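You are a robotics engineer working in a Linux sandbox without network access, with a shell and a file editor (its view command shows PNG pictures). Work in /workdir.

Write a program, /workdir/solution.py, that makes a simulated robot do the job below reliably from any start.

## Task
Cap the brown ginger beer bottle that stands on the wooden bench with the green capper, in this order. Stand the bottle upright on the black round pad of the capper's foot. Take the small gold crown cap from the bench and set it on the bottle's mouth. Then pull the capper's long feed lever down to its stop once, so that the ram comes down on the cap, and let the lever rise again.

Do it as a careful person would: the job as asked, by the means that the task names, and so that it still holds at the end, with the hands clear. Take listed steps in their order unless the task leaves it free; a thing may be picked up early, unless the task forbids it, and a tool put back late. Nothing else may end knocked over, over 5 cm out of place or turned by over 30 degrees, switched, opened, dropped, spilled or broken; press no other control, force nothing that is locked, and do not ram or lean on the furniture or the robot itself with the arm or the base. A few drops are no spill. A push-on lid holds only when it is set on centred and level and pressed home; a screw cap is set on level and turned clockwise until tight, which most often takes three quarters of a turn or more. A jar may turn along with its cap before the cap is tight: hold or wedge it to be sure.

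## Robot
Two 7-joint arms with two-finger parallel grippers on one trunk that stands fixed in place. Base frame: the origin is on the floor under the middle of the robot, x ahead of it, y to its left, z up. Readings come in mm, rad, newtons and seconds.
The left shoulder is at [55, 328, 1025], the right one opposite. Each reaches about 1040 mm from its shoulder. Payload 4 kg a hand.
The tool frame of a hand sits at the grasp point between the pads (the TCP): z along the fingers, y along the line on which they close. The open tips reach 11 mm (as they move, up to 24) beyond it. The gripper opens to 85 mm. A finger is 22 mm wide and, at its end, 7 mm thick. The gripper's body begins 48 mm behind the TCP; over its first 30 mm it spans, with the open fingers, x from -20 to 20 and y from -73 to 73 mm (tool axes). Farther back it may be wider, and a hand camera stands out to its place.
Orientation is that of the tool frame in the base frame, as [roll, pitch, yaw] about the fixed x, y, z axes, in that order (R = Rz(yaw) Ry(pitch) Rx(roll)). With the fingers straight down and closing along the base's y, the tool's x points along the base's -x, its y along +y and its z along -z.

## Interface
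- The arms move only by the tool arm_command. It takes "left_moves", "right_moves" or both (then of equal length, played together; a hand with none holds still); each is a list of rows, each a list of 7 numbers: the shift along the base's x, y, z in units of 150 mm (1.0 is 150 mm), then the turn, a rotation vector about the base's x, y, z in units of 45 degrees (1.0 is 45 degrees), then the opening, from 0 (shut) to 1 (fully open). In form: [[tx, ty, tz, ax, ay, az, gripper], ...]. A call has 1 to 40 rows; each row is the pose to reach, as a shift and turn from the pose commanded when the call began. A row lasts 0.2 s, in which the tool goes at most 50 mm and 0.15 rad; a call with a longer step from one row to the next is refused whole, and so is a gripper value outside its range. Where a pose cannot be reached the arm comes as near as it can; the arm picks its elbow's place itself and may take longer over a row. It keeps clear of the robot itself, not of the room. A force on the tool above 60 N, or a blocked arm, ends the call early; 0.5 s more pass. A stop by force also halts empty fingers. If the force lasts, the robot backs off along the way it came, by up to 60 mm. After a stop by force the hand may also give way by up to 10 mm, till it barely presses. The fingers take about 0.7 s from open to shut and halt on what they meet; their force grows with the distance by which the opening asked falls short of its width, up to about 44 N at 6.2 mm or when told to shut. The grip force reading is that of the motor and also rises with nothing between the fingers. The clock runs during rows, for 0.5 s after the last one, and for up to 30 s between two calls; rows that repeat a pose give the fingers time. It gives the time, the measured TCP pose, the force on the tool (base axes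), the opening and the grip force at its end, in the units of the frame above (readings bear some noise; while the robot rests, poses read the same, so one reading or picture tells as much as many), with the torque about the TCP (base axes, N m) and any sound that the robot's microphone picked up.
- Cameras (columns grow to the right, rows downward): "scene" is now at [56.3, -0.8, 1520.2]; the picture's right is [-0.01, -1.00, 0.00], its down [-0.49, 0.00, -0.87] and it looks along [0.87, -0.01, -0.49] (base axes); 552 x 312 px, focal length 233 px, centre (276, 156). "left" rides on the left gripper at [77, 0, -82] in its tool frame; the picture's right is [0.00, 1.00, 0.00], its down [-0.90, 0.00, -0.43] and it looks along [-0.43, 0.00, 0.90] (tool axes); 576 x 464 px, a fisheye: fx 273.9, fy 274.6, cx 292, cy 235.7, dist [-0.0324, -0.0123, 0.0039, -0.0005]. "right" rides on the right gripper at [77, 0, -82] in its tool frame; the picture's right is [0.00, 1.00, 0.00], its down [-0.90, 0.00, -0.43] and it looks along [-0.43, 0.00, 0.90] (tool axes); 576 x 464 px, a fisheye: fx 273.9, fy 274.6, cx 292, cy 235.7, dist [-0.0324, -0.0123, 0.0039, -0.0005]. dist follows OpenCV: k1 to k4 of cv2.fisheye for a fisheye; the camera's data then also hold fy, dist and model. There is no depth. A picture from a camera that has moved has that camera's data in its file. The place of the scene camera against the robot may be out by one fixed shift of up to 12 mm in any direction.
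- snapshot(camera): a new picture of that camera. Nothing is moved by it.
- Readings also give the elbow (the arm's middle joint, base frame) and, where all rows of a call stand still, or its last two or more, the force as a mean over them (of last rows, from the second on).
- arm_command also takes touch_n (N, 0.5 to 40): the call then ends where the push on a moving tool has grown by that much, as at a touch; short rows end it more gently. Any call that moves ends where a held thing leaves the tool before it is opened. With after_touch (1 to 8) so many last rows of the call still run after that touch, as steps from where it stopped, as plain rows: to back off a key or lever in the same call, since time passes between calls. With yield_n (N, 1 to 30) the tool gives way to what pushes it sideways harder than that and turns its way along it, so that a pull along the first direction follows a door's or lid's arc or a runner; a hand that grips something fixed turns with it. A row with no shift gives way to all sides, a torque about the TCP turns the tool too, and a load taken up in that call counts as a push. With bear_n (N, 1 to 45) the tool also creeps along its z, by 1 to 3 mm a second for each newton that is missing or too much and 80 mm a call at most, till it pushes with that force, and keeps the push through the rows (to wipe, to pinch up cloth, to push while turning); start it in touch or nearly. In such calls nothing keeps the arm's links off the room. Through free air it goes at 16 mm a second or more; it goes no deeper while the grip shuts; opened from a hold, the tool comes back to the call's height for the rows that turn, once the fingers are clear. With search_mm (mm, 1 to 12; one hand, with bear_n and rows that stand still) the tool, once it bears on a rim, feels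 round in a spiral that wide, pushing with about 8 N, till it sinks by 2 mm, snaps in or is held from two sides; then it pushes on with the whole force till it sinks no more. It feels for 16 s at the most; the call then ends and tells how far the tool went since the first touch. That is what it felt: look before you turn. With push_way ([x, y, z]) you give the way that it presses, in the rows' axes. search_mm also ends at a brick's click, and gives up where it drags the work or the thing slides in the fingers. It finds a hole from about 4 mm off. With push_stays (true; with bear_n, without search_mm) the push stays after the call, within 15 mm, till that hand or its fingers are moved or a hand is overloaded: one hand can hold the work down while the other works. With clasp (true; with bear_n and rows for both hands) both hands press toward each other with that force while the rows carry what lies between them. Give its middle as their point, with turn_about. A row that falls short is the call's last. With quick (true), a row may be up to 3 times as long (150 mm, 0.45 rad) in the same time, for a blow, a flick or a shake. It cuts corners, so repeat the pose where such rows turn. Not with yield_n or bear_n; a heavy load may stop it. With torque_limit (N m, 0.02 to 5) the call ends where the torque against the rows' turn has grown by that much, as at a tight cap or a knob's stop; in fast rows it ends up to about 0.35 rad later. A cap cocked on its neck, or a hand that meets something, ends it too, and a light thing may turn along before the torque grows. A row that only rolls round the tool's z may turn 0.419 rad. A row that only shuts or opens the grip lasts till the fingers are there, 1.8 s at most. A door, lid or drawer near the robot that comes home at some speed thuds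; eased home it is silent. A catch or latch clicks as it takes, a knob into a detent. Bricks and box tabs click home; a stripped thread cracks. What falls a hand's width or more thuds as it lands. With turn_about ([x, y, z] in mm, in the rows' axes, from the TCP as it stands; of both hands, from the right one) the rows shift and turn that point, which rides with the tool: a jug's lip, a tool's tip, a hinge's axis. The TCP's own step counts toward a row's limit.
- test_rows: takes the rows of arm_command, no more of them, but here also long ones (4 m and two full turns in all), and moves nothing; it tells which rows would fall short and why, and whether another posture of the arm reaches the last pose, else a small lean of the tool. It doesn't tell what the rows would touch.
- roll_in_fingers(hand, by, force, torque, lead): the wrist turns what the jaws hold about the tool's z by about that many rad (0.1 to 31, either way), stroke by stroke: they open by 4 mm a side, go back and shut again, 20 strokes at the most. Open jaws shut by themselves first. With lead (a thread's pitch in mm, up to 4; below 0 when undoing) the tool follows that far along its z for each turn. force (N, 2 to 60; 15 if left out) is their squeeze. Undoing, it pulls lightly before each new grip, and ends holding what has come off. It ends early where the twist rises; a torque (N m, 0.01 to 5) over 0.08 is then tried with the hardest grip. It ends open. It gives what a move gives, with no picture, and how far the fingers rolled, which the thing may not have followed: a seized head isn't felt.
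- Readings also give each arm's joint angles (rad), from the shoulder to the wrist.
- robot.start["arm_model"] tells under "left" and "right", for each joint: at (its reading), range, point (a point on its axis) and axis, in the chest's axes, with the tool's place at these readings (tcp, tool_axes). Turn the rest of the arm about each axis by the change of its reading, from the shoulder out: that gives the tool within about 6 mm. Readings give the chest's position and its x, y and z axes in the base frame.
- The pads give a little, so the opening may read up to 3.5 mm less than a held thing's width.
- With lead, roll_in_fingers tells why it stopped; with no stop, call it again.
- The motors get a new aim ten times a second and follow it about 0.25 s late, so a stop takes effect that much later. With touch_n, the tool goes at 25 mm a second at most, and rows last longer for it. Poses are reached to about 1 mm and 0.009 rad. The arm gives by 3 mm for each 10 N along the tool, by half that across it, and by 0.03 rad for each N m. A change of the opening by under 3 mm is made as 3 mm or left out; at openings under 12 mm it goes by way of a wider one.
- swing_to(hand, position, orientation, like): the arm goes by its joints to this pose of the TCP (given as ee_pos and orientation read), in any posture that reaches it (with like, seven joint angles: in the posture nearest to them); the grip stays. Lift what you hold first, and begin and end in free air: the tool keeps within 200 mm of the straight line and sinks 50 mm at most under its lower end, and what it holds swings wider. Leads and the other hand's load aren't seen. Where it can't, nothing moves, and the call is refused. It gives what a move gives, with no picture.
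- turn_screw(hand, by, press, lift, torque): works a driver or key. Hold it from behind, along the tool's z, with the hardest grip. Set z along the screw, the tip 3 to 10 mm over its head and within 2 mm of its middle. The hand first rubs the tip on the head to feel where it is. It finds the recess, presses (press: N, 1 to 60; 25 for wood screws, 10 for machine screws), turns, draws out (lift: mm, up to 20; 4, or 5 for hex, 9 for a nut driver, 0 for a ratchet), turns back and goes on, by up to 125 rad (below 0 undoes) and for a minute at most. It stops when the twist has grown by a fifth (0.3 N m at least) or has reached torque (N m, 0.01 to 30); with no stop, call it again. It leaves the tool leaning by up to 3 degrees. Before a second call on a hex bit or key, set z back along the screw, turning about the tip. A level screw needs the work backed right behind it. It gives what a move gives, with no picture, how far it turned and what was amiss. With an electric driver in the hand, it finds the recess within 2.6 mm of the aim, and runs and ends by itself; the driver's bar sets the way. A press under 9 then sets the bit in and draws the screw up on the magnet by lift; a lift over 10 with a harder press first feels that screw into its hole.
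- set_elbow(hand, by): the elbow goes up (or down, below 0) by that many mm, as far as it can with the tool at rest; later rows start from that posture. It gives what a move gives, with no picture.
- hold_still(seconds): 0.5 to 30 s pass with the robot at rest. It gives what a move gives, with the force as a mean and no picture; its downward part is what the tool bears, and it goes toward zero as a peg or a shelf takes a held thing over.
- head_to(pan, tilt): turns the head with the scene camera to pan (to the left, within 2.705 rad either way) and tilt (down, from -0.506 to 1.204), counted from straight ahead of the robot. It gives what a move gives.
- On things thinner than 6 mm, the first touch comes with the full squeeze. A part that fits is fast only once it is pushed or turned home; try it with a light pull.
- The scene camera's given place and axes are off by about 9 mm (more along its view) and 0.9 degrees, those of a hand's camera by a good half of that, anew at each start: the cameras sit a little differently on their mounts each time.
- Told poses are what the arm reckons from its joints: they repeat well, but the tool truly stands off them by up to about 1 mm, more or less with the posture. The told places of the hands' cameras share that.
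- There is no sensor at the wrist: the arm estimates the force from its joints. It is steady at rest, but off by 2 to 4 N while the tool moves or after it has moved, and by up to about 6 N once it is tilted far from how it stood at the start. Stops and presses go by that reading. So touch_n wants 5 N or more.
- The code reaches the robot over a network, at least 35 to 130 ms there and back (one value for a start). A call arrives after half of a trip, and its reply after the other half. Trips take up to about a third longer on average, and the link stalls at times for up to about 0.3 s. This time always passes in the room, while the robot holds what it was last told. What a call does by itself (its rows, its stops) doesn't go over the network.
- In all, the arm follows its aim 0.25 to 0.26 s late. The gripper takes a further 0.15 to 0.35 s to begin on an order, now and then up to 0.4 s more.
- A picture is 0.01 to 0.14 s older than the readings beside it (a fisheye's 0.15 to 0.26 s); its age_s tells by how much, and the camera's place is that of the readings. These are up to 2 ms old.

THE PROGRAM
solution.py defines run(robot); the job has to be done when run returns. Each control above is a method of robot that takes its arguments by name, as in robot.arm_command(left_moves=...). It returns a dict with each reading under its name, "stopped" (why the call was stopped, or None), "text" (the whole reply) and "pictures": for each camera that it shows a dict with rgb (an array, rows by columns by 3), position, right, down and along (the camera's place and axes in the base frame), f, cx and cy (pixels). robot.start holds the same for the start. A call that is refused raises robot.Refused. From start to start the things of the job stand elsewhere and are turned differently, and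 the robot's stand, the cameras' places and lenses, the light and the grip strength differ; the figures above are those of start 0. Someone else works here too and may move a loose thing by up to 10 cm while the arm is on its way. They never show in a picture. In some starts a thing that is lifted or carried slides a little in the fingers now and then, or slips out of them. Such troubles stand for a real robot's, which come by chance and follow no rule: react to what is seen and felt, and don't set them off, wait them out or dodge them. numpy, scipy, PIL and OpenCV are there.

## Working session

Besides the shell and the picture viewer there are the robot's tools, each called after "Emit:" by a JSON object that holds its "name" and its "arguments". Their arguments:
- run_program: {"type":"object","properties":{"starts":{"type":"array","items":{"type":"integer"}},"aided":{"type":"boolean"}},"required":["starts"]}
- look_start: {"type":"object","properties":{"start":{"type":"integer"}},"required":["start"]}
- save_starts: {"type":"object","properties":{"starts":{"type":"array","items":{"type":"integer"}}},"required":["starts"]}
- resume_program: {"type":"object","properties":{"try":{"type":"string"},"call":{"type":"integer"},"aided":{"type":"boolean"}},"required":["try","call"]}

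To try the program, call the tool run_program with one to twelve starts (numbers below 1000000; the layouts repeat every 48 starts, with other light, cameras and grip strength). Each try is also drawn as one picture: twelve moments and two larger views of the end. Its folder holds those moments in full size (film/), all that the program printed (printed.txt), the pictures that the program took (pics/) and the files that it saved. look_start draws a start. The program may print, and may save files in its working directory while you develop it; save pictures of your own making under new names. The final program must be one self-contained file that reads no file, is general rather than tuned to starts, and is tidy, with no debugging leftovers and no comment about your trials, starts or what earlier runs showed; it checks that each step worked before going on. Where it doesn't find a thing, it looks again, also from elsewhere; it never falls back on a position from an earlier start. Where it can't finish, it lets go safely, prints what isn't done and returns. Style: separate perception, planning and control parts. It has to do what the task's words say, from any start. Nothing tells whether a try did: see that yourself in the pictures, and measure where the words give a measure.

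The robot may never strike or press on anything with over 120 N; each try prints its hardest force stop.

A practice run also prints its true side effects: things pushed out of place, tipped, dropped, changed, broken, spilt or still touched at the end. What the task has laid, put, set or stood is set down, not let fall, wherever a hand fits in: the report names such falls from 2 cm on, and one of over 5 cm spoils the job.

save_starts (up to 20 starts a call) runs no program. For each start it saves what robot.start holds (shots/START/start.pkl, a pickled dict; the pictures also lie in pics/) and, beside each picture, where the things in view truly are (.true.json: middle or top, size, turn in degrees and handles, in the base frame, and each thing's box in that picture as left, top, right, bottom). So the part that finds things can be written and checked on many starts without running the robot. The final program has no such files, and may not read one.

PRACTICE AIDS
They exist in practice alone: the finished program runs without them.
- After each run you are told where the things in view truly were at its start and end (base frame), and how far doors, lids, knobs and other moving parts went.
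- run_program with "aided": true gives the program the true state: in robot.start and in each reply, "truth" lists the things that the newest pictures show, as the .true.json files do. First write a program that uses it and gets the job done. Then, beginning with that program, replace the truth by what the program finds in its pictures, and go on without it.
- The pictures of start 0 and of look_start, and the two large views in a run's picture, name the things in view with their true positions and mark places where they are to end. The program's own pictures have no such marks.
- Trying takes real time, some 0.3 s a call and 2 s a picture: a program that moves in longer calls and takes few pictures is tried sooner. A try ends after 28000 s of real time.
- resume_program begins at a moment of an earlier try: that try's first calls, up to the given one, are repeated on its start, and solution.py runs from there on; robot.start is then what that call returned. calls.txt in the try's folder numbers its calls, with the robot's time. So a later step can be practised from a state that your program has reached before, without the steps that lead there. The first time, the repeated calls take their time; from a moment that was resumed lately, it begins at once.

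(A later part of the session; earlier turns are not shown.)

```bash
cd /workdir; cat src/e_control.py src/f_job.py
```

```text
# ======================================================================== control

class Driver:
    """Moves the arms and keeps track of what they were told and what they report."""

    def __init__(self, robot):
        self.robot, self.reading = robot, robot.start
        self.aim = {hand: self.pose(hand) for hand in HANDS}
        self.opening = {hand: min(self.width(hand), FULL_OPENING) for hand in HANDS}

    def pose(self, hand):
        return Pose(np.array(self.reading[f"{hand}_ee_pos"], float),
                    Rotation.from_euler("xyz", self.reading[f"{hand}_orientation"]).as_matrix())

    def posture(self, hand):
        return np.array(self.reading[f"{hand}_joint angles"], float)

    def force(self, hand):
        return np.array(self.reading[f"{hand}_wrist_force"], float)

    def width(self, hand):
        return self.reading[f"{hand}_gripper_width"]

    def rows(self, hand, poses):
        start, grip = self.aim[hand], self.opening[hand] / FULL_OPENING
        return [[*map(float, (pose.p - start.p) / 150), *map(float, rotvec(pose.R @ start.R.T) / (np.pi / 4)), grip]
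                for pose in poses]

    def send(self, hand, poses, **options):
        """Play the poses, one for each row. Returns why the arm stopped early, or None."""
        for k in range(0, len(poses), 40):
            part = poses[k:k + 40]
            try:
                self.reading = self.robot.arm_command(**{f"{hand}_moves": self.rows(hand, part)}, **options)
            except self.robot.Refused as refusal:
                raise Setback(f"a move was refused: {refusal}") from refusal
            self.aim[hand] = self.pose(hand) if self.reading["stopped"] else part[-1]
            if self.reading["stopped"]:
                return self.reading["stopped"]
        return None

    def way(self, hand, keys, speed):
        return interpolate([self.aim[hand], *keys], 0.2 * speed, min(0.12, speed / 900))

    def move(self, hand, *keys, speed=110.0):
        """Go straight through the key poses at the given speed (mm/s), and come to rest."""
        stopped = self.send(hand, self.way(hand, keys, speed) + 2 * [keys[-1]])
        if stopped:
            raise Setback(stopped)

    def feel(self, hand, key, force=6.0):
        """Creep toward a pose till the hand touches something. Returns whether it did."""
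        return self.send(hand, self.way(hand, [key], 10.0) + [key], touch_n=force) is not None

    def grip(self, hand, opening):
        self.opening[hand] = opening
        self.send(hand, [self.aim[hand]])
        return self.width(hand)

    def turn_head(self, pan, tilt):
        self.reading = self.robot.head_to(pan=float(pan), tilt=float(tilt))

    def picture(self, camera):
        return self.robot.snapshot(camera=camera)["pictures"][camera]


@dataclass
class Hold:
    """A thing between the fingers: its pose in the tool frame as planned and as seen, and the way it came."""
    kind: Kind
    plan: Plan
    planned: Pose
    seen: Pose
    width: float
    trace: list

    @property
    def hand(self):
        return self.plan.hand

    def key(self, name):
        """The tool pose that puts the thing where the plan's key pose was meant to put it."""
        return self.plan.sketch.keys[name].carry(self.planned).carry(self.seen.inverse())


# ======================================================================== the job

SEARCH_POINTS = [(-130, 0), (-130, -200), (-130, 200), (40, -150), (40, 150), (-180, -400), (-200, 420)]
PAD_TOLERANCE = 6.0
CAP_TOLERANCE = 4.0


class Job:
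    SETBACKS = 14

    def __init__(self, robot):
        self.start, self.driver = robot.start, Driver(robot)
        chest = Pose(np.array(self.start["chest position"], float), np.array(self.start["chest axes"], float).T)
        arms = {hand: Arm(self.start["arm_model"][hand], chest) for hand in HANDS}
        self.world = World(None, {})
        self.planner = Planner(self.world, arms, self.driver.posture)
        self.mounts, self.blind = {}, set()
        self.ruled_out = {THE_BOTTLE: [], THE_CAP: []}
        self.detours = {THE_BOTTLE: 0, THE_CAP: 0}
        self.steps = [("find the capper", self.find_site), ("stand the bottle on the pad", self.stand_bottle),
                      ("set the cap on the bottle", self.set_cap), ("pull the lever", self.pull_lever)]
        self.done = 0

    def run(self):
        setbacks = 0
        while self.done < len(self.steps) and setbacks < self.SETBACKS:
            name, step = self.steps[self.done]
            try:
                step()
                self.done += 1
            except Setback as setback:
                setbacks += 1
                print(f"Could not {name} yet: {setback}")
        if self.done < len(self.steps):
            print("Not done: " + "; ".join(name for name, _ in self.steps[self.done:]) + ".")
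        else:
            self.inspect()

    # ---------------------------------------------------------------- looking

    def look(self, camera):
        view = View(self.driver.picture(camera), self.mounts.get(camera))
        if camera in HANDS:
            self.driver.aim[camera] = view.tool
        return view

    def find_site(self):
        views = [View(picture) for picture in self.start["pictures"].values()]
        for pan in (0.0, 0.8, -0.8, 1.7, -1.7, None):
            site, share = refine_site(views, find_capper(views))
            if share > 0.5:
                break
            if pan is None:
                raise Setback("it is nowhere in view")
            self.driver.turn_head(pan, 0.6)
            views = [self.look("scene")]
        self.world.site = site
        self.notice(views)
        x, y, _ = site.apply([-100, 0, 0])
        self.driver.turn_head(np.arctan2(y, x), 0.7)

    def notice(self, views, kinds=(THE_BOTTLE, THE_CAP)):
        """Note where the views show the things, leaving out places that a closer look has ruled out."""
        for kind in kinds:
            places = bench_places(self.world.site, kind.step)
            for wrong in self.ruled_out[kind]:
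                places = places[np.linalg.norm(places - wrong, axis=1) > 35]
            found = spot(kind, views, places)
            if found is not None:
                self.world.places[kind] = found

    def seek(self, kind):
        """Look for a thing that is lost: first from where the cameras are, then from above the bench."""
        if self.world.local(kind) is None:
            self.notice([self.look(camera) for camera in ("scene", *HANDS)], [kind])
        for x, y in SEARCH_POINTS:
            if self.world.local(kind) is None:
                with suppress(Setback):
                    plan = self.reach(self.planner.tasks.view((x, y, BENCH_Z), (45, 65), 380), self.liking())
                    self.notice([self.look(plan.hand)], [kind])
        if self.world.local(kind) is None:
            self.ruled_out[kind].clear()
            raise Setback(f"the {kind.name} is not to be seen")

    def survey(self, hand):
        """Find how a hand's camera sits and where exactly the capper stands."""
        try:
            plan = self.reach(self.planner.tasks.survey(), {hand: 0})
        except Setback:
            self.blind = {hand}
            raise
        views = []
        for pose in plan.sketch.keys.values():
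            self.driver.move(hand, pose)
            views.append(self.look(hand))
        bottle = self.world.local(THE_BOTTLE)
        found = calibrate(views, self.world.site, bottle is None or np.linalg.norm(bottle[:2]) > 60)
        if found is None:
            raise Setback("the capper's foot is not seen clearly")
        self.world.site, self.mounts[hand] = found
        for view in views:
            view.mount = self.mounts[hand]
        self.notice(views, (THE_BOTTLE, THE_CAP)[self.done - 1:])

    # ---------------------------------------------------------------- getting there

    def liking(self):
        return {hand: 6 * (hand in self.mounts) for hand in HANDS if hand not in self.blind}

    def follow(self, hand, trail, leg):
        """Take the arm along a trail. Returns False if it strays so far that the rest isn't safe."""
        arm = self.planner.arms[hand]
        for k in range(1, len(trail), 10):
            if not self.planner.keeps_clear(hand, trail[k:], leg):
                return False
            self.driver.move(hand, *map(arm.pose, trail[k:k + 10]), speed=180)
        return True

    def arrive(self, plan):
        """Go to a plan's first key pose. Returns whether the arm got there with room for the rest."""
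        leg = plan.task.legs[0]
        if plan.aside is not None and not self.follow(other_hand(plan.hand), plan.aside, ROAMING):
            return False
        if self.driver.opening[plan.hand] != leg.opening:
            self.driver.grip(plan.hand, leg.opening)
        return self.follow(plan.hand, plan.trail, leg) and self.planner.allows(plan)

    def reach(self, task, liking):
        for _ in range(6):
            plan = self.planner.choose(task, liking)
            if plan is None:
                break
            if self.arrive(plan):
                return plan
        raise Setback("no free way leads there")

    def come_to(self, kind):
        """Bring an open hand next to a thing. Returns the plan, fitted to where the thing is."""
        doubted = None
        for _ in range(12):
            self.seek(kind)
            plan = self.planner.choose_hold(kind, self.liking(), self.detours[kind] < 2)
            if plan is None:
                self.world.places[kind] = None
                raise Setback(f"no hand can get at the {kind.name}")
            hand, expected = plan.hand, self.world.places[kind]
            if hand not in self.mounts:
                self.survey(hand)
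                continue
            if not self.arrive(plan):
                continue
            views = [self.look(hand)]
            found = self.world.places[kind] = spot(kind, views, bench_places(self.world.site, kind.step))
            if found is None:
                self.ruled_out[kind].append(expected)
            if found is None or np.linalg.norm(found - expected) > 10 or not self.refit(plan, found):
                continue
            self.driver.move(hand, plan.sketch.keys["near"], speed=80)
            pose, shares = measure(kind, views + [self.look(hand)], Pose(found, np.eye(3)), [4, 4, 1, 0, 0], (14, 7, 3))
            if shares[1] > kind.sure and np.linalg.norm(pose.p - found) < 6:
                self.refit(plan, pose.p)
                return plan
            if doubted is not None and np.linalg.norm(doubted - found) < 4:
                return plan
            doubted = found
            self.driver.move(hand, plan.sketch.keys["look"], speed=80)
        raise Setback(f"the hand did not get to the {kind.name}")

    def refit(self, plan, place):
        """Shift a plan's key poses to where its thing has been measured. Returns whether they still do."""
        sketch = plan.task.sketch(self.world.site.local(place), plan.sketch.choice)
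        if sketch:
            plan.sketch, plan.place = sketch, place
        return bool(sketch) and self.planner.allows(plan)

    # ---------------------------------------------------------------- handling

    def take(self, kind, plan):
        """Close the hand on the thing."""
        hand, keys = plan.hand, plan.sketch.keys
        try:
            if kind is THE_CAP:
                self.driver.move(hand, keys["grip"].shifted(7 * UP), speed=40)
                self.driver.feel(hand, keys["grip"].shifted(-6 * UP))
                if self.driver.aim[hand].p[2] > keys["grip"].p[2] + 3.5:
                    raise Setback("a finger met something above the bench")
                self.driver.move(hand, self.driver.aim[hand].shifted(1.3 * UP))
            else:
                self.driver.move(hand, keys["grip"], speed=60)
            width = self.driver.grip(hand, 0.0)
            if abs(width - plan.task.width) > 4.5:
                raise Setback(f"the fingers closed to {width:.0f} mm, not on the {kind.name}")
        except Setback:
            self.driver.grip(hand, plan.task.legs[0].opening)
            self.driver.move(hand, keys["near"], keys["look"], speed=80)
            raise
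        planned = keys["grip"].inverse().carry(Pose(plan.place, facing(keys["grip"])))
        return Hold(kind, plan, planned, planned, width, [keys["grip"]])

    def holds(self, hold):
        return abs(self.driver.width(hold.hand) - hold.width) < 5

    def carry(self, hold, *names, speed=80.0):
        """Take the thing through some of its key poses, and see how it then lies in the fingers."""
        for name in names:
            hold.trace.append(hold.key(name))
        self.driver.move(hold.hand, *hold.trace[-len(names):], speed=speed)
        if not self.holds(hold):
            raise Setback(f"the {hold.kind.name} has left the fingers")
        if hold.plan.task.is_detour:
            return None
        view = self.look(hold.hand)
        hold.seen = in_fingers(hold.kind, view, hold.seen, hold.planned)
        return view

    def lower(self, hand, pose):
        """Set what a hand holds down at about this pose."""
        self.driver.move(hand, pose.shifted(9 * UP), speed=40)
        self.driver.feel(hand, pose.shifted(-10 * UP))

    @contextmanager
    def carrying(self, hold):
        """After a setback, put the thing back where it was taken; or leave, if it has slipped away."""
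        try:
            yield
        except Setback:
            hand, keys = hold.hand, hold.plan.sketch.keys
            if self.holds(hold):
                self.driver.move(hand, *hold.trace[-2:0:-1], hold.key("lifted"), speed=60)
                self.lower(hand, hold.key("grip"))
                way_out = [keys["near"], keys["look"]]
            else:
                self.world.places[hold.kind] = None
                way_out = way_back(hold, self.driver.aim[hand])
            self.driver.grip(hand, hold.plan.task.legs[0].opening)
            self.driver.move(hand, *way_out, speed=60)
            raise

    def shift_bottle(self, plan):
        hold = self.take(THE_BOTTLE, plan)
        with self.carrying(hold):
            self.carry(hold, "lifted", "over")
            self.lower(plan.hand, hold.key("down"))
        self.driver.grip(plan.hand, NECK_OPENING)
        self.world.places[THE_BOTTLE] = hold.key("down").apply(hold.seen.p)
        self.driver.move(plan.hand, hold.key("clear"), speed=80)

    def slide_cap(self, plan):
        hand, keys = plan.hand, plan.sketch.keys
        self.driver.grip(hand, 0.0)
        self.driver.feel(hand, keys["grip"].shifted(-5 * UP))
        depth = self.driver.aim[hand].p - keys["grip"].p
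        self.driver.move(hand, keys["down"].shifted(depth), speed=35)
        self.world.places[THE_CAP] = plan.place + keys["down"].p - keys["grip"].p
        self.driver.move(hand, keys["clear"], speed=80)

    def fetch(self, kind):
        """Take hold of a thing for its step; from a cramped place, bring it somewhere handier first."""
        while (plan := self.come_to(kind)).task.is_detour:
            self.detours[kind] += 1
            (self.slide_cap if kind is THE_CAP else self.shift_bottle)(plan)
        return self.take(kind, plan)

    # ---------------------------------------------------------------- the steps

    def stand_bottle(self):
        hold = self.fetch(THE_BOTTLE)
        hand, pad = hold.hand, self.world.site.apply(PAD_Z * UP)
        with self.carrying(hold):
            self.carry(hold, "lifted", speed=60)
            self.carry(hold, "drawn", "before")
            self.carry(hold, "over", speed=50)
            self.lower(hand, hold.key("down"))
        self.driver.grip(hand, FULL_OPENING)
        self.world.places[THE_BOTTLE] = pad
        views = []
        for name in ("out", "clear"):
            self.driver.move(hand, hold.plan.sketch.keys[name], speed=80)
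            views.append(self.look(hand))
        pose, shares = measure(THE_BOTTLE, views, Pose(pad, np.eye(3)), [6, 6, 2, 0, 0], (14, 7, 3))
        self.world.places[THE_BOTTLE] = pose.p if shares[1] > 0.4 else None
        if shares[1] <= 0.4 or np.linalg.norm((pose.p - pad)[:2]) > PAD_TOLERANCE:
            raise Setback("it does not stand in the middle of the pad")

    def set_cap(self):
        self.notice([self.look("scene")], [THE_CAP])
        hold = self.fetch(THE_CAP)
        hand, keys = hold.hand, hold.plan.sketch.keys
        with self.carrying(hold):
            self.carry(hold, "lifted", speed=60)
            views = [self.carry(hold, "drawn", "below", "abreast"), self.carry(hold, "facing")]
            pad = self.world.site.apply(PAD_Z * UP)
            bottle, shares = measure(THE_BOTTLE, views, Pose(self.world.places[THE_BOTTLE], np.eye(3)), [4, 4, 2, 0, 0])
            if max(shares) < 0.35 or np.linalg.norm(bottle.p - pad) > PAD_TOLERANCE + 4:
                self.world.places[THE_BOTTLE], self.done = None, 1
                raise Setback("the bottle is no longer on the pad")
            for name in ("over", "down", "clear"):
                keys[name] = keys[name].shifted(bottle.p - pad)
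            hold.trace.append(hold.key("over"))
            self.driver.move(hand, hold.key("over"), hold.key("down").shifted(4 * UP), speed=35)
            self.driver.feel(hand, hold.key("down").shifted(-6 * UP), 5.0)
            if not self.holds(hold) or self.driver.aim[hand].p[2] > hold.key("down").p[2] + 3:
                self.driver.move(hand, hold.key("over"), speed=35)
                raise Setback("it did not sink onto the mouth")
        self.driver.grip(hand, CAP_OPENING)
        self.driver.move(hand, keys["clear"], speed=60)
        seat = bottle.p + (BOTTLE_HEIGHT - CAP_DEPTH) * UP
        cap, shares = measure(THE_CAP, [self.look(hand)], Pose(seat, np.eye(3)), [3, 3, 3, 0.1, 0.1])
        self.world.places[THE_CAP] = None
        if shares[0] < 0.6 or np.linalg.norm(cap.p - seat) > CAP_TOLERANCE or cap.R[2, 2] < np.cos(0.2):
            raise Setback("it does not sit on the mouth")

    def pull_lever(self):
        plan = self.reach(self.planner.tasks.lever(), {hand: 4 * (hand in self.mounts) for hand in HANDS})
        hand, site, angle = plan.hand, self.world.site, 0

        def along(degrees):
            return [site.carry(lever_hold(np.radians(d), plan.sketch.choice)) for d in degrees]
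        try:
            self.driver.move(hand, *along([0]), speed=60)
            if abs(self.driver.grip(hand, 0.0) - plan.task.width) > 4.5:
                raise Setback("the fingers missed its grip")
            unloaded, angle = self.driver.force(hand), 45
            self.driver.move(hand, *along(range(3, angle + 1, 3)), speed=80)
            for angle in range(49, 70, 2):
                self.driver.move(hand, *along([angle]), speed=40)
                x, _, z = site.local(self.driver.pose(hand).apply(LEVER_IN_HAND)) - LEVER_PIVOT
                reached = np.arctan2(-x, z) - LEVER_REST
                push = (self.driver.force(hand) - unloaded) @ site.R @ lever_frame(reached).R[:, 2]
                if push > 48 or push > 28 and reached > LEVER_STOP:
                    break
            if reached < LEVER_STOP - 0.02 or abs(self.driver.width(hand) - plan.task.width) > 6:
                raise Setback("it did not come down to its stop")
        finally:
            self.driver.move(hand, *along([*range(angle, 0, -3), 0]), speed=80)
            self.driver.grip(hand, LEVER_OPENING)
            self.driver.move(hand, plan.sketch.keys["look"])

    def inspect(self):
        pass


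def run(robot):
    Job(robot).run()
```

```bash
cd /workdir; sed -n 1,300p src/d_plan.py
```

```text
# ======================================================================== planning

GOOD_ROOM = 32.0
FAIR_ROOM = 15.0
LEAST_ROOM = 4.0
LEAST_LEEWAY = 0.1
WRIST_TO_TCP = 310.0
SITE_DOUBT = 15.0
STRAY_RADIUS = 145.0

BODY_GRIP_HEIGHT = 85.0
NECK_GRIP_HEIGHT = 198.0
NECK_OPENING = 55.0
BOTTLE_IN_HAND = np.array([0.0, 0.0, 3.0])
BOTTLE_LIFT = 31.0
CAP_PITCH = np.radians(29.0)
CAP_OPENING = 44.0
CAP_LIFT = 32.0
CAP_NOSE_UP = np.radians(16.0)
CAP_STAND_OFF = 48.0
LEVER_OPENING = 60.0
LEVER_IN_HAND = np.array([0.0, 0.0, 4.0])
HANDY_PLACES = [(-195, 0), (-195, 95), (-110, 135), (-195, -95), (-110, -135), (-205, 190), (-30, 125), (-30, -125)]


@dataclass
class Leg:
    """The way from one key pose to the next: how often to check it, and what the hand may come near.

    With `wide`, the arm keeps off every place to which the loose bottle may have been moved.
    """
    samples: int
    opening: float
    near: tuple = ()
    met: tuple = ()
    without: tuple = ()
    wide: bool = False
    doubt: float = 0.0


ROAMING = Leg(5, FULL_OPENING, wide=True, doubt=SITE_DOUBT)


@dataclass
class Sketch:
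    """One way to do a task: named key poses of the tool, and how little it is liked."""
    keys: dict
    cost: float
    choice: tuple = ()

    @property
    def first(self):
        return next(iter(self.keys.values()))


@dataclass
class Task:
    """The ways to do a step. draw(place, choice) sketches one; the first leg is the way to its first key."""
    draw: object
    place: np.ndarray
    choices: list
    legs: list
    width: float = 0.0
    is_detour: bool = False

    def sketch(self, place, choice):
        sketch = self.draw(place, choice)
        return sketch and Sketch(sketch.keys, sketch.cost, choice)

    @cached_property
    def sketches(self):
        return [s for s in (self.sketch(self.place, choice) for choice in self.choices) if s]


@dataclass
class Plan:
    """A sketch for one hand, with the trail of postures that leads there and that of the other arm."""
    hand: str
    sketch: Sketch
    posture: np.ndarray
    room: float
    score: float
    trail: np.ndarray = None
    task: Task = None
    aside: np.ndarray = None
    place: np.ndarray = None


def appraise(arm, sketches, q, legs):
    """Track each sketch from its first posture in q, as the arm would.

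    legs gives the number of samples and the space on the way to each key. Returns the
    indices of the sketches that get through, their least room and their merit.
    """
    rows = np.arange(len(sketches))
    if not len(rows):
        return rows, rows, rows
    p = np.array([[key.p for key in s.keys.values()] for s in sketches])
    R = np.array([[key.R for key in s.keys.values()] for s in sketches])
    room, ease = legs[0][1].clearance(q), arm.ease(q)
    keep = room > LEAST_ROOM
    rows, q, room, ease = rows[keep], q[keep], room[keep], ease[keep]
    for k, (samples, space) in enumerate(legs[1:]):
        twist = rotvec(R[:, k + 1] @ R[:, k].transpose(0, 2, 1))
        for part in np.arange(1, samples + 1) / samples:
            if not len(rows):
                return rows, room, room
            aim = p[rows, k] + part * (p[rows, k + 1] - p[rows, k])
            after, reached = arm.solve(q, aim, turn(part * twist[rows]) @ R[rows, k], 3)
            reached &= np.abs(after - q).max(1) < 0.6
            room, ease = np.minimum(room, space.clearance(after)), np.minimum(ease, arm.ease(after))
            keep = reached & (room > LEAST_ROOM) & (ease > LEAST_LEEWAY)
            rows, q, room, ease = rows[keep], after[keep], room[keep], ease[keep]
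    merit = np.minimum(room, GOOD_ROOM) + 50 * np.minimum(ease, 0.3) - [sketches[i].cost for i in rows]
    return rows, room, merit


def rank(hand, arm, sketches, legs, now, rng, seeds=9):
    """Plans for the sketches, best first."""
    def in_reach(sketch):
        wrists = np.array([key.p - WRIST_TO_TCP * key.R[:, 2] for key in sketch.keys.values()])
        spans = np.linalg.norm(wrists - arm.points[1], axis=1)
        return 245 < spans.min() and spans.max() < 728
    sketches = [s for s in sketches if in_reach(s)]
    if not sketches:
        return []
    which, q = first_postures(arm, [s.first for s in sketches], now, rng, seeds)
    rows, room, merit = appraise(arm, [sketches[i] for i in which], q, legs)
    score = merit - 1.5 * np.abs(q[rows] - now).max(1)
    return [Plan(hand, sketches[which[rows[i]]], q[rows[i]], room[i], score[i]) for i in np.argsort(-score)[:80]]


def first_postures(arm, poses, now, rng, seeds):
    """Some postures for each pose, and the index of the pose for each; like poses share theirs."""
    p, R = np.array([pose.p for pose in poses]), np.array([pose.R for pose in poses])
    tags = np.round(np.hstack([p, 100 * R.reshape(-1, 9)]))
    _, leaders, group = np.unique(tags, axis=0, return_index=True, return_inverse=True)
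    tries = 3 * seeds
    leaders = np.repeat(leaders, tries)
    q = rng.uniform(arm.low + 0.3, arm.high - 0.3, (len(leaders), 7))
    q[:, 1] *= 0.6
    q[::tries] = now
    q, reached = arm.solve(q, p[leaders], R[leaders], 25)
    q = (q + np.pi) % (2 * np.pi) - np.pi
    elbow_up = arm.forward(q)[2][:, 3, 2] > arm.points[1, 2] - 60
    good = (reached & elbow_up & (arm.ease(q) > LEAST_LEEWAY)).reshape(-1, tries)
    picks = [(i, g * tries + k) for i, g in enumerate(group.ravel()) for k in np.flatnonzero(good[g])[:seeds]]
    picks = np.array(picks, int).reshape(-1, 2)
    return picks[:, 0], q[picks[:, 1]]


class Router:
    """A tree of the ways that one arm can take from its present posture.

    The arm answers any motion of its tool with the least motion of its joints. So along each
    branch the tool goes as on a straight line in joint space, and the joints are tracked the
    way the arm will move them.
    """

    WISHED_ROOM = 55.0
    NEEDED_ROOM = 16.0

    def __init__(self, space, start, rng):
        self.space, self.arm, self.rng = space, space.arm, rng
        self.trails = [start[None]]
        self.nodes, self.costs, self.rooms = start[None], np.zeros(1), space.clearance(start)

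    def grow(self, sources, targets, goals=False):
        """Add branches from the source nodes toward the targets.

        Returns for each its new node (or -1) and whether the tool got there.
        """
        first, n = self.nodes[sources], len(sources)
        q, room, cost = first.copy(), self.rooms[sources], self.costs[sources]
        span, part = np.abs(targets - first).max(1) + 1e-9, np.zeros(n)
        end_room = self.space.clearance(targets) - 4 if goals else np.full(n, np.inf)
        steps, alive = [[] for _ in range(n)], np.arange(n)
        while len(alive):
            stride = np.clip(room[alive] / 800, 0.02, 0.08)
            ahead = np.minimum(1, part[alive] + stride / span[alive])
            p, R, _, _ = self.arm.forward(first[alive] + ahead[:, None] * (targets - first)[alive])
            after, fine = self.arm.solve(q[alive], p, R, 2)
            moved, free = np.abs(after - q[alive]).max(1), self.space.clearance(after)
            needed = np.minimum(self.rooms[0] - 1.5 + 40 * np.linalg.norm(after - self.nodes[0], axis=1),
                                end_room[alive] + 40 * (1 - ahead) * span[alive])
            fine &= free >= np.minimum(needed, self.NEEDED_ROOM)
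            fine &= (moved < 1.7 * stride) & (self.arm.ease(after) > np.minimum(LEAST_LEEWAY, self.arm.ease(q[alive])))
            alive = alive[fine]
            q[alive], room[alive], part[alive] = after[fine], free[fine], ahead[fine]
            cost[alive] += moved[fine] * (1 + (np.maximum(self.WISHED_ROOM - free[fine], 0) / 9) ** 2)
            for i in alive:
                steps[i].append(q[i].copy())
            alive = alive[part[alive] < 1]
        kept = np.array([len(s) > 3 for s in steps]) & (room > self.NEEDED_ROOM + 6) | (part >= 1)
        new = np.where(kept, len(self.nodes) + np.cumsum(kept) - 1, -1)
        self.trails += [np.vstack([self.trails[sources[i]], *steps[i]]) for i in np.flatnonzero(kept)]
        self.nodes = np.vstack([self.nodes, q[kept]])
        self.costs, self.rooms = np.append(self.costs, cost[kept]), np.append(self.rooms, room[kept])
        return new, part >= 1

    def explore(self, goals, count):
        """Branch out at random, mostly on the way to the goals. Returns the new nodes."""
        rng = self.rng
        a = self.nodes[rng.integers(len(self.nodes), size=count) * (rng.random(count) < 0.6)]
        b = goals[rng.integers(len(goals), size=count)]
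        share = rng.random((count, 1)) * (rng.random((count, 1)) < 0.7)
        targets = a + share * (b - a) + rng.choice([0.25, 0.5, 0.9], (count, 1)) * rng.normal(size=(count, 7))
        targets = np.clip(targets, self.arm.low + 0.25, self.arm.high - 0.25)
        ways = np.abs(targets[:, None] - self.nodes).max(2)
        new, _ = self.grow(np.argmin(2 * ways + 0.5 * self.costs, axis=1), targets)
        return new[new >= 0]

    def arrivals(self, goals, count=110):
        """Round by round, the nodes at which the tool has come to a goal's pose, and those goals."""
        sources, which = np.zeros(len(goals), int), np.arange(len(goals))
        while True:
            new, there = self.grow(sources, goals[which], goals=True)
            yield new[there], which[there]
            fresh = self.explore(goals, count)
            sources = self.rng.choice(fresh, count) if len(fresh) else np.zeros(count, int)
            ways = np.abs(self.nodes[sources, None] - goals).max(2)
            which = np.argmin(ways + 1.5 * self.rng.random(ways.shape), axis=1)


def route(now, plans, legs, rng, rounds=12):
    """The best of the plans that the arm can get to, with the trail of postures that leads there."""
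    router, best = Router(legs[0][1], now, rng), None
    arrivals = router.arrivals(np.array([plan.posture for plan in plans]))
    for k, (nodes, which) in zip(range(rounds), arrivals):
        sketches = [plans[i].sketch for i in which]
        for i, room, merit in zip(*appraise(router.arm, sketches, router.nodes[nodes], legs)):
            score = merit - 0.6 * router.costs[nodes[i]]
            if best is None or score > best.score:
                best = Plan(plans[0].hand, sketches[i], router.nodes[nodes[i]], room, score, router.trails[nodes[i]])
        if best and best.score > plans[0].score - 2.5 * k:
            break
    return best


def survey_keys(choice):
    """Key poses (site frame) from which a hand's camera sees the capper's foot, rolled three ways."""
    azimuth, pitch, roll, distance = choice

    def view(more_pitch, more_roll, nearer):
        R = attitude(azimuth, pitch + more_pitch) @ turn([0, 0, roll + more_roll])
        return placed([0, 0, distance - nearer], [-20, 0, PAD_Z], R)
    return {"first": view(0.1, -0.9, 0), "second": view(-0.1, 0, 0), "third": view(0.1, 0.9, 20)}


def bottle_keys(foot, choice):
    """Key poses (site frame) that take the bottle by its body from where it stands to the pad."""
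    take, put, pitch, back, stand_off = choice

    def held(point, azimuth):
        return placed(BOTTLE_IN_HAND, point + BODY_GRIP_HEIGHT * UP, attitude(azimuth, pitch))
    high = BENCH_Z + BOTTLE_LIFT
    lifted = np.array([foot[0], foot[1], high])
    grip, stood = held(foot, take), held(PAD_Z * UP, put)
    return {"look": grip.shifted(-stand_off * heading(take) + 200 * UP),
            "near": grip.shifted(-66 * heading(take) + 8 * UP),
            "grip": grip,
            "lifted": held(lifted, take),
            "drawn": held(lifted - back * heading(take), take),
            "before": held(high * UP - 75 * heading(put), put),
            "over": held(high * UP, put),
            "down": stood,
            "out": stood.shifted(-66 * heading(put) + 8 * UP),
            "clear": stood.shifted(-85 * heading(put) + 110 * UP)}


def cap_in_hand(pitch):
    """Where the middle of the cap's lower rim is to lie in the tool frame: at the fingers' lowest corner."""
    corner = np.array([-11.0, 0.0, finger_reach(2 * CAP_RADIUS)])
    ahead = np.interp(np.degrees(pitch), [30, 60, 90], [-3, 3, 11])
    return corner + attitude(0.0, pitch).T @ np.array([ahead, 0.0, -0.5])


def cap_keys(cap, choice):
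    """Key poses (site frame) that take the cap from where it lies to the bottle's mouth."""
    take, put, back = choice
    local, mouth = cap_in_hand(CAP_PITCH), (PAD_Z + BOTTLE_HEIGHT) * UP
    grip = placed(local, cap, attitude(take, CAP_PITCH))
    lifted = grip.shifted((BENCH_Z + CAP_LIFT - cap[2]) * UP)
    level, raised = attitude(put, CAP_PITCH), attitude(put, CAP_PITCH - CAP_NOSE_UP)
    seated = placed(local, mouth - CAP_DEPTH * UP, level)
    return {"look": grip.shifted(70 * UP - 30 * heading(take)),
            "near": grip.shifted(12 * UP),
            "grip": grip,
            "lifted": lifted,
            "drawn": lifted.shifted(-back * heading(take) + 10 * UP),
            "below": placed(local, (BENCH_Z + CAP_LIFT + 20) * UP - 120 * heading(put), level),
            "abreast": placed(local, mouth - 60 * UP - 70 * heading(put), raised),
            "facing": placed(local, mouth + 2 * UP - CAP_STAND_OFF * heading(put), raised),
            "over": placed(local, mouth + 2 * UP, raised),
            "down": seated,
            "clear": seated.shifted(-90 * heading(put))}


def shift_keys(foot, choice):
    """Key poses (site frame) that take the bottle by its neck and stand it at another place."""
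```

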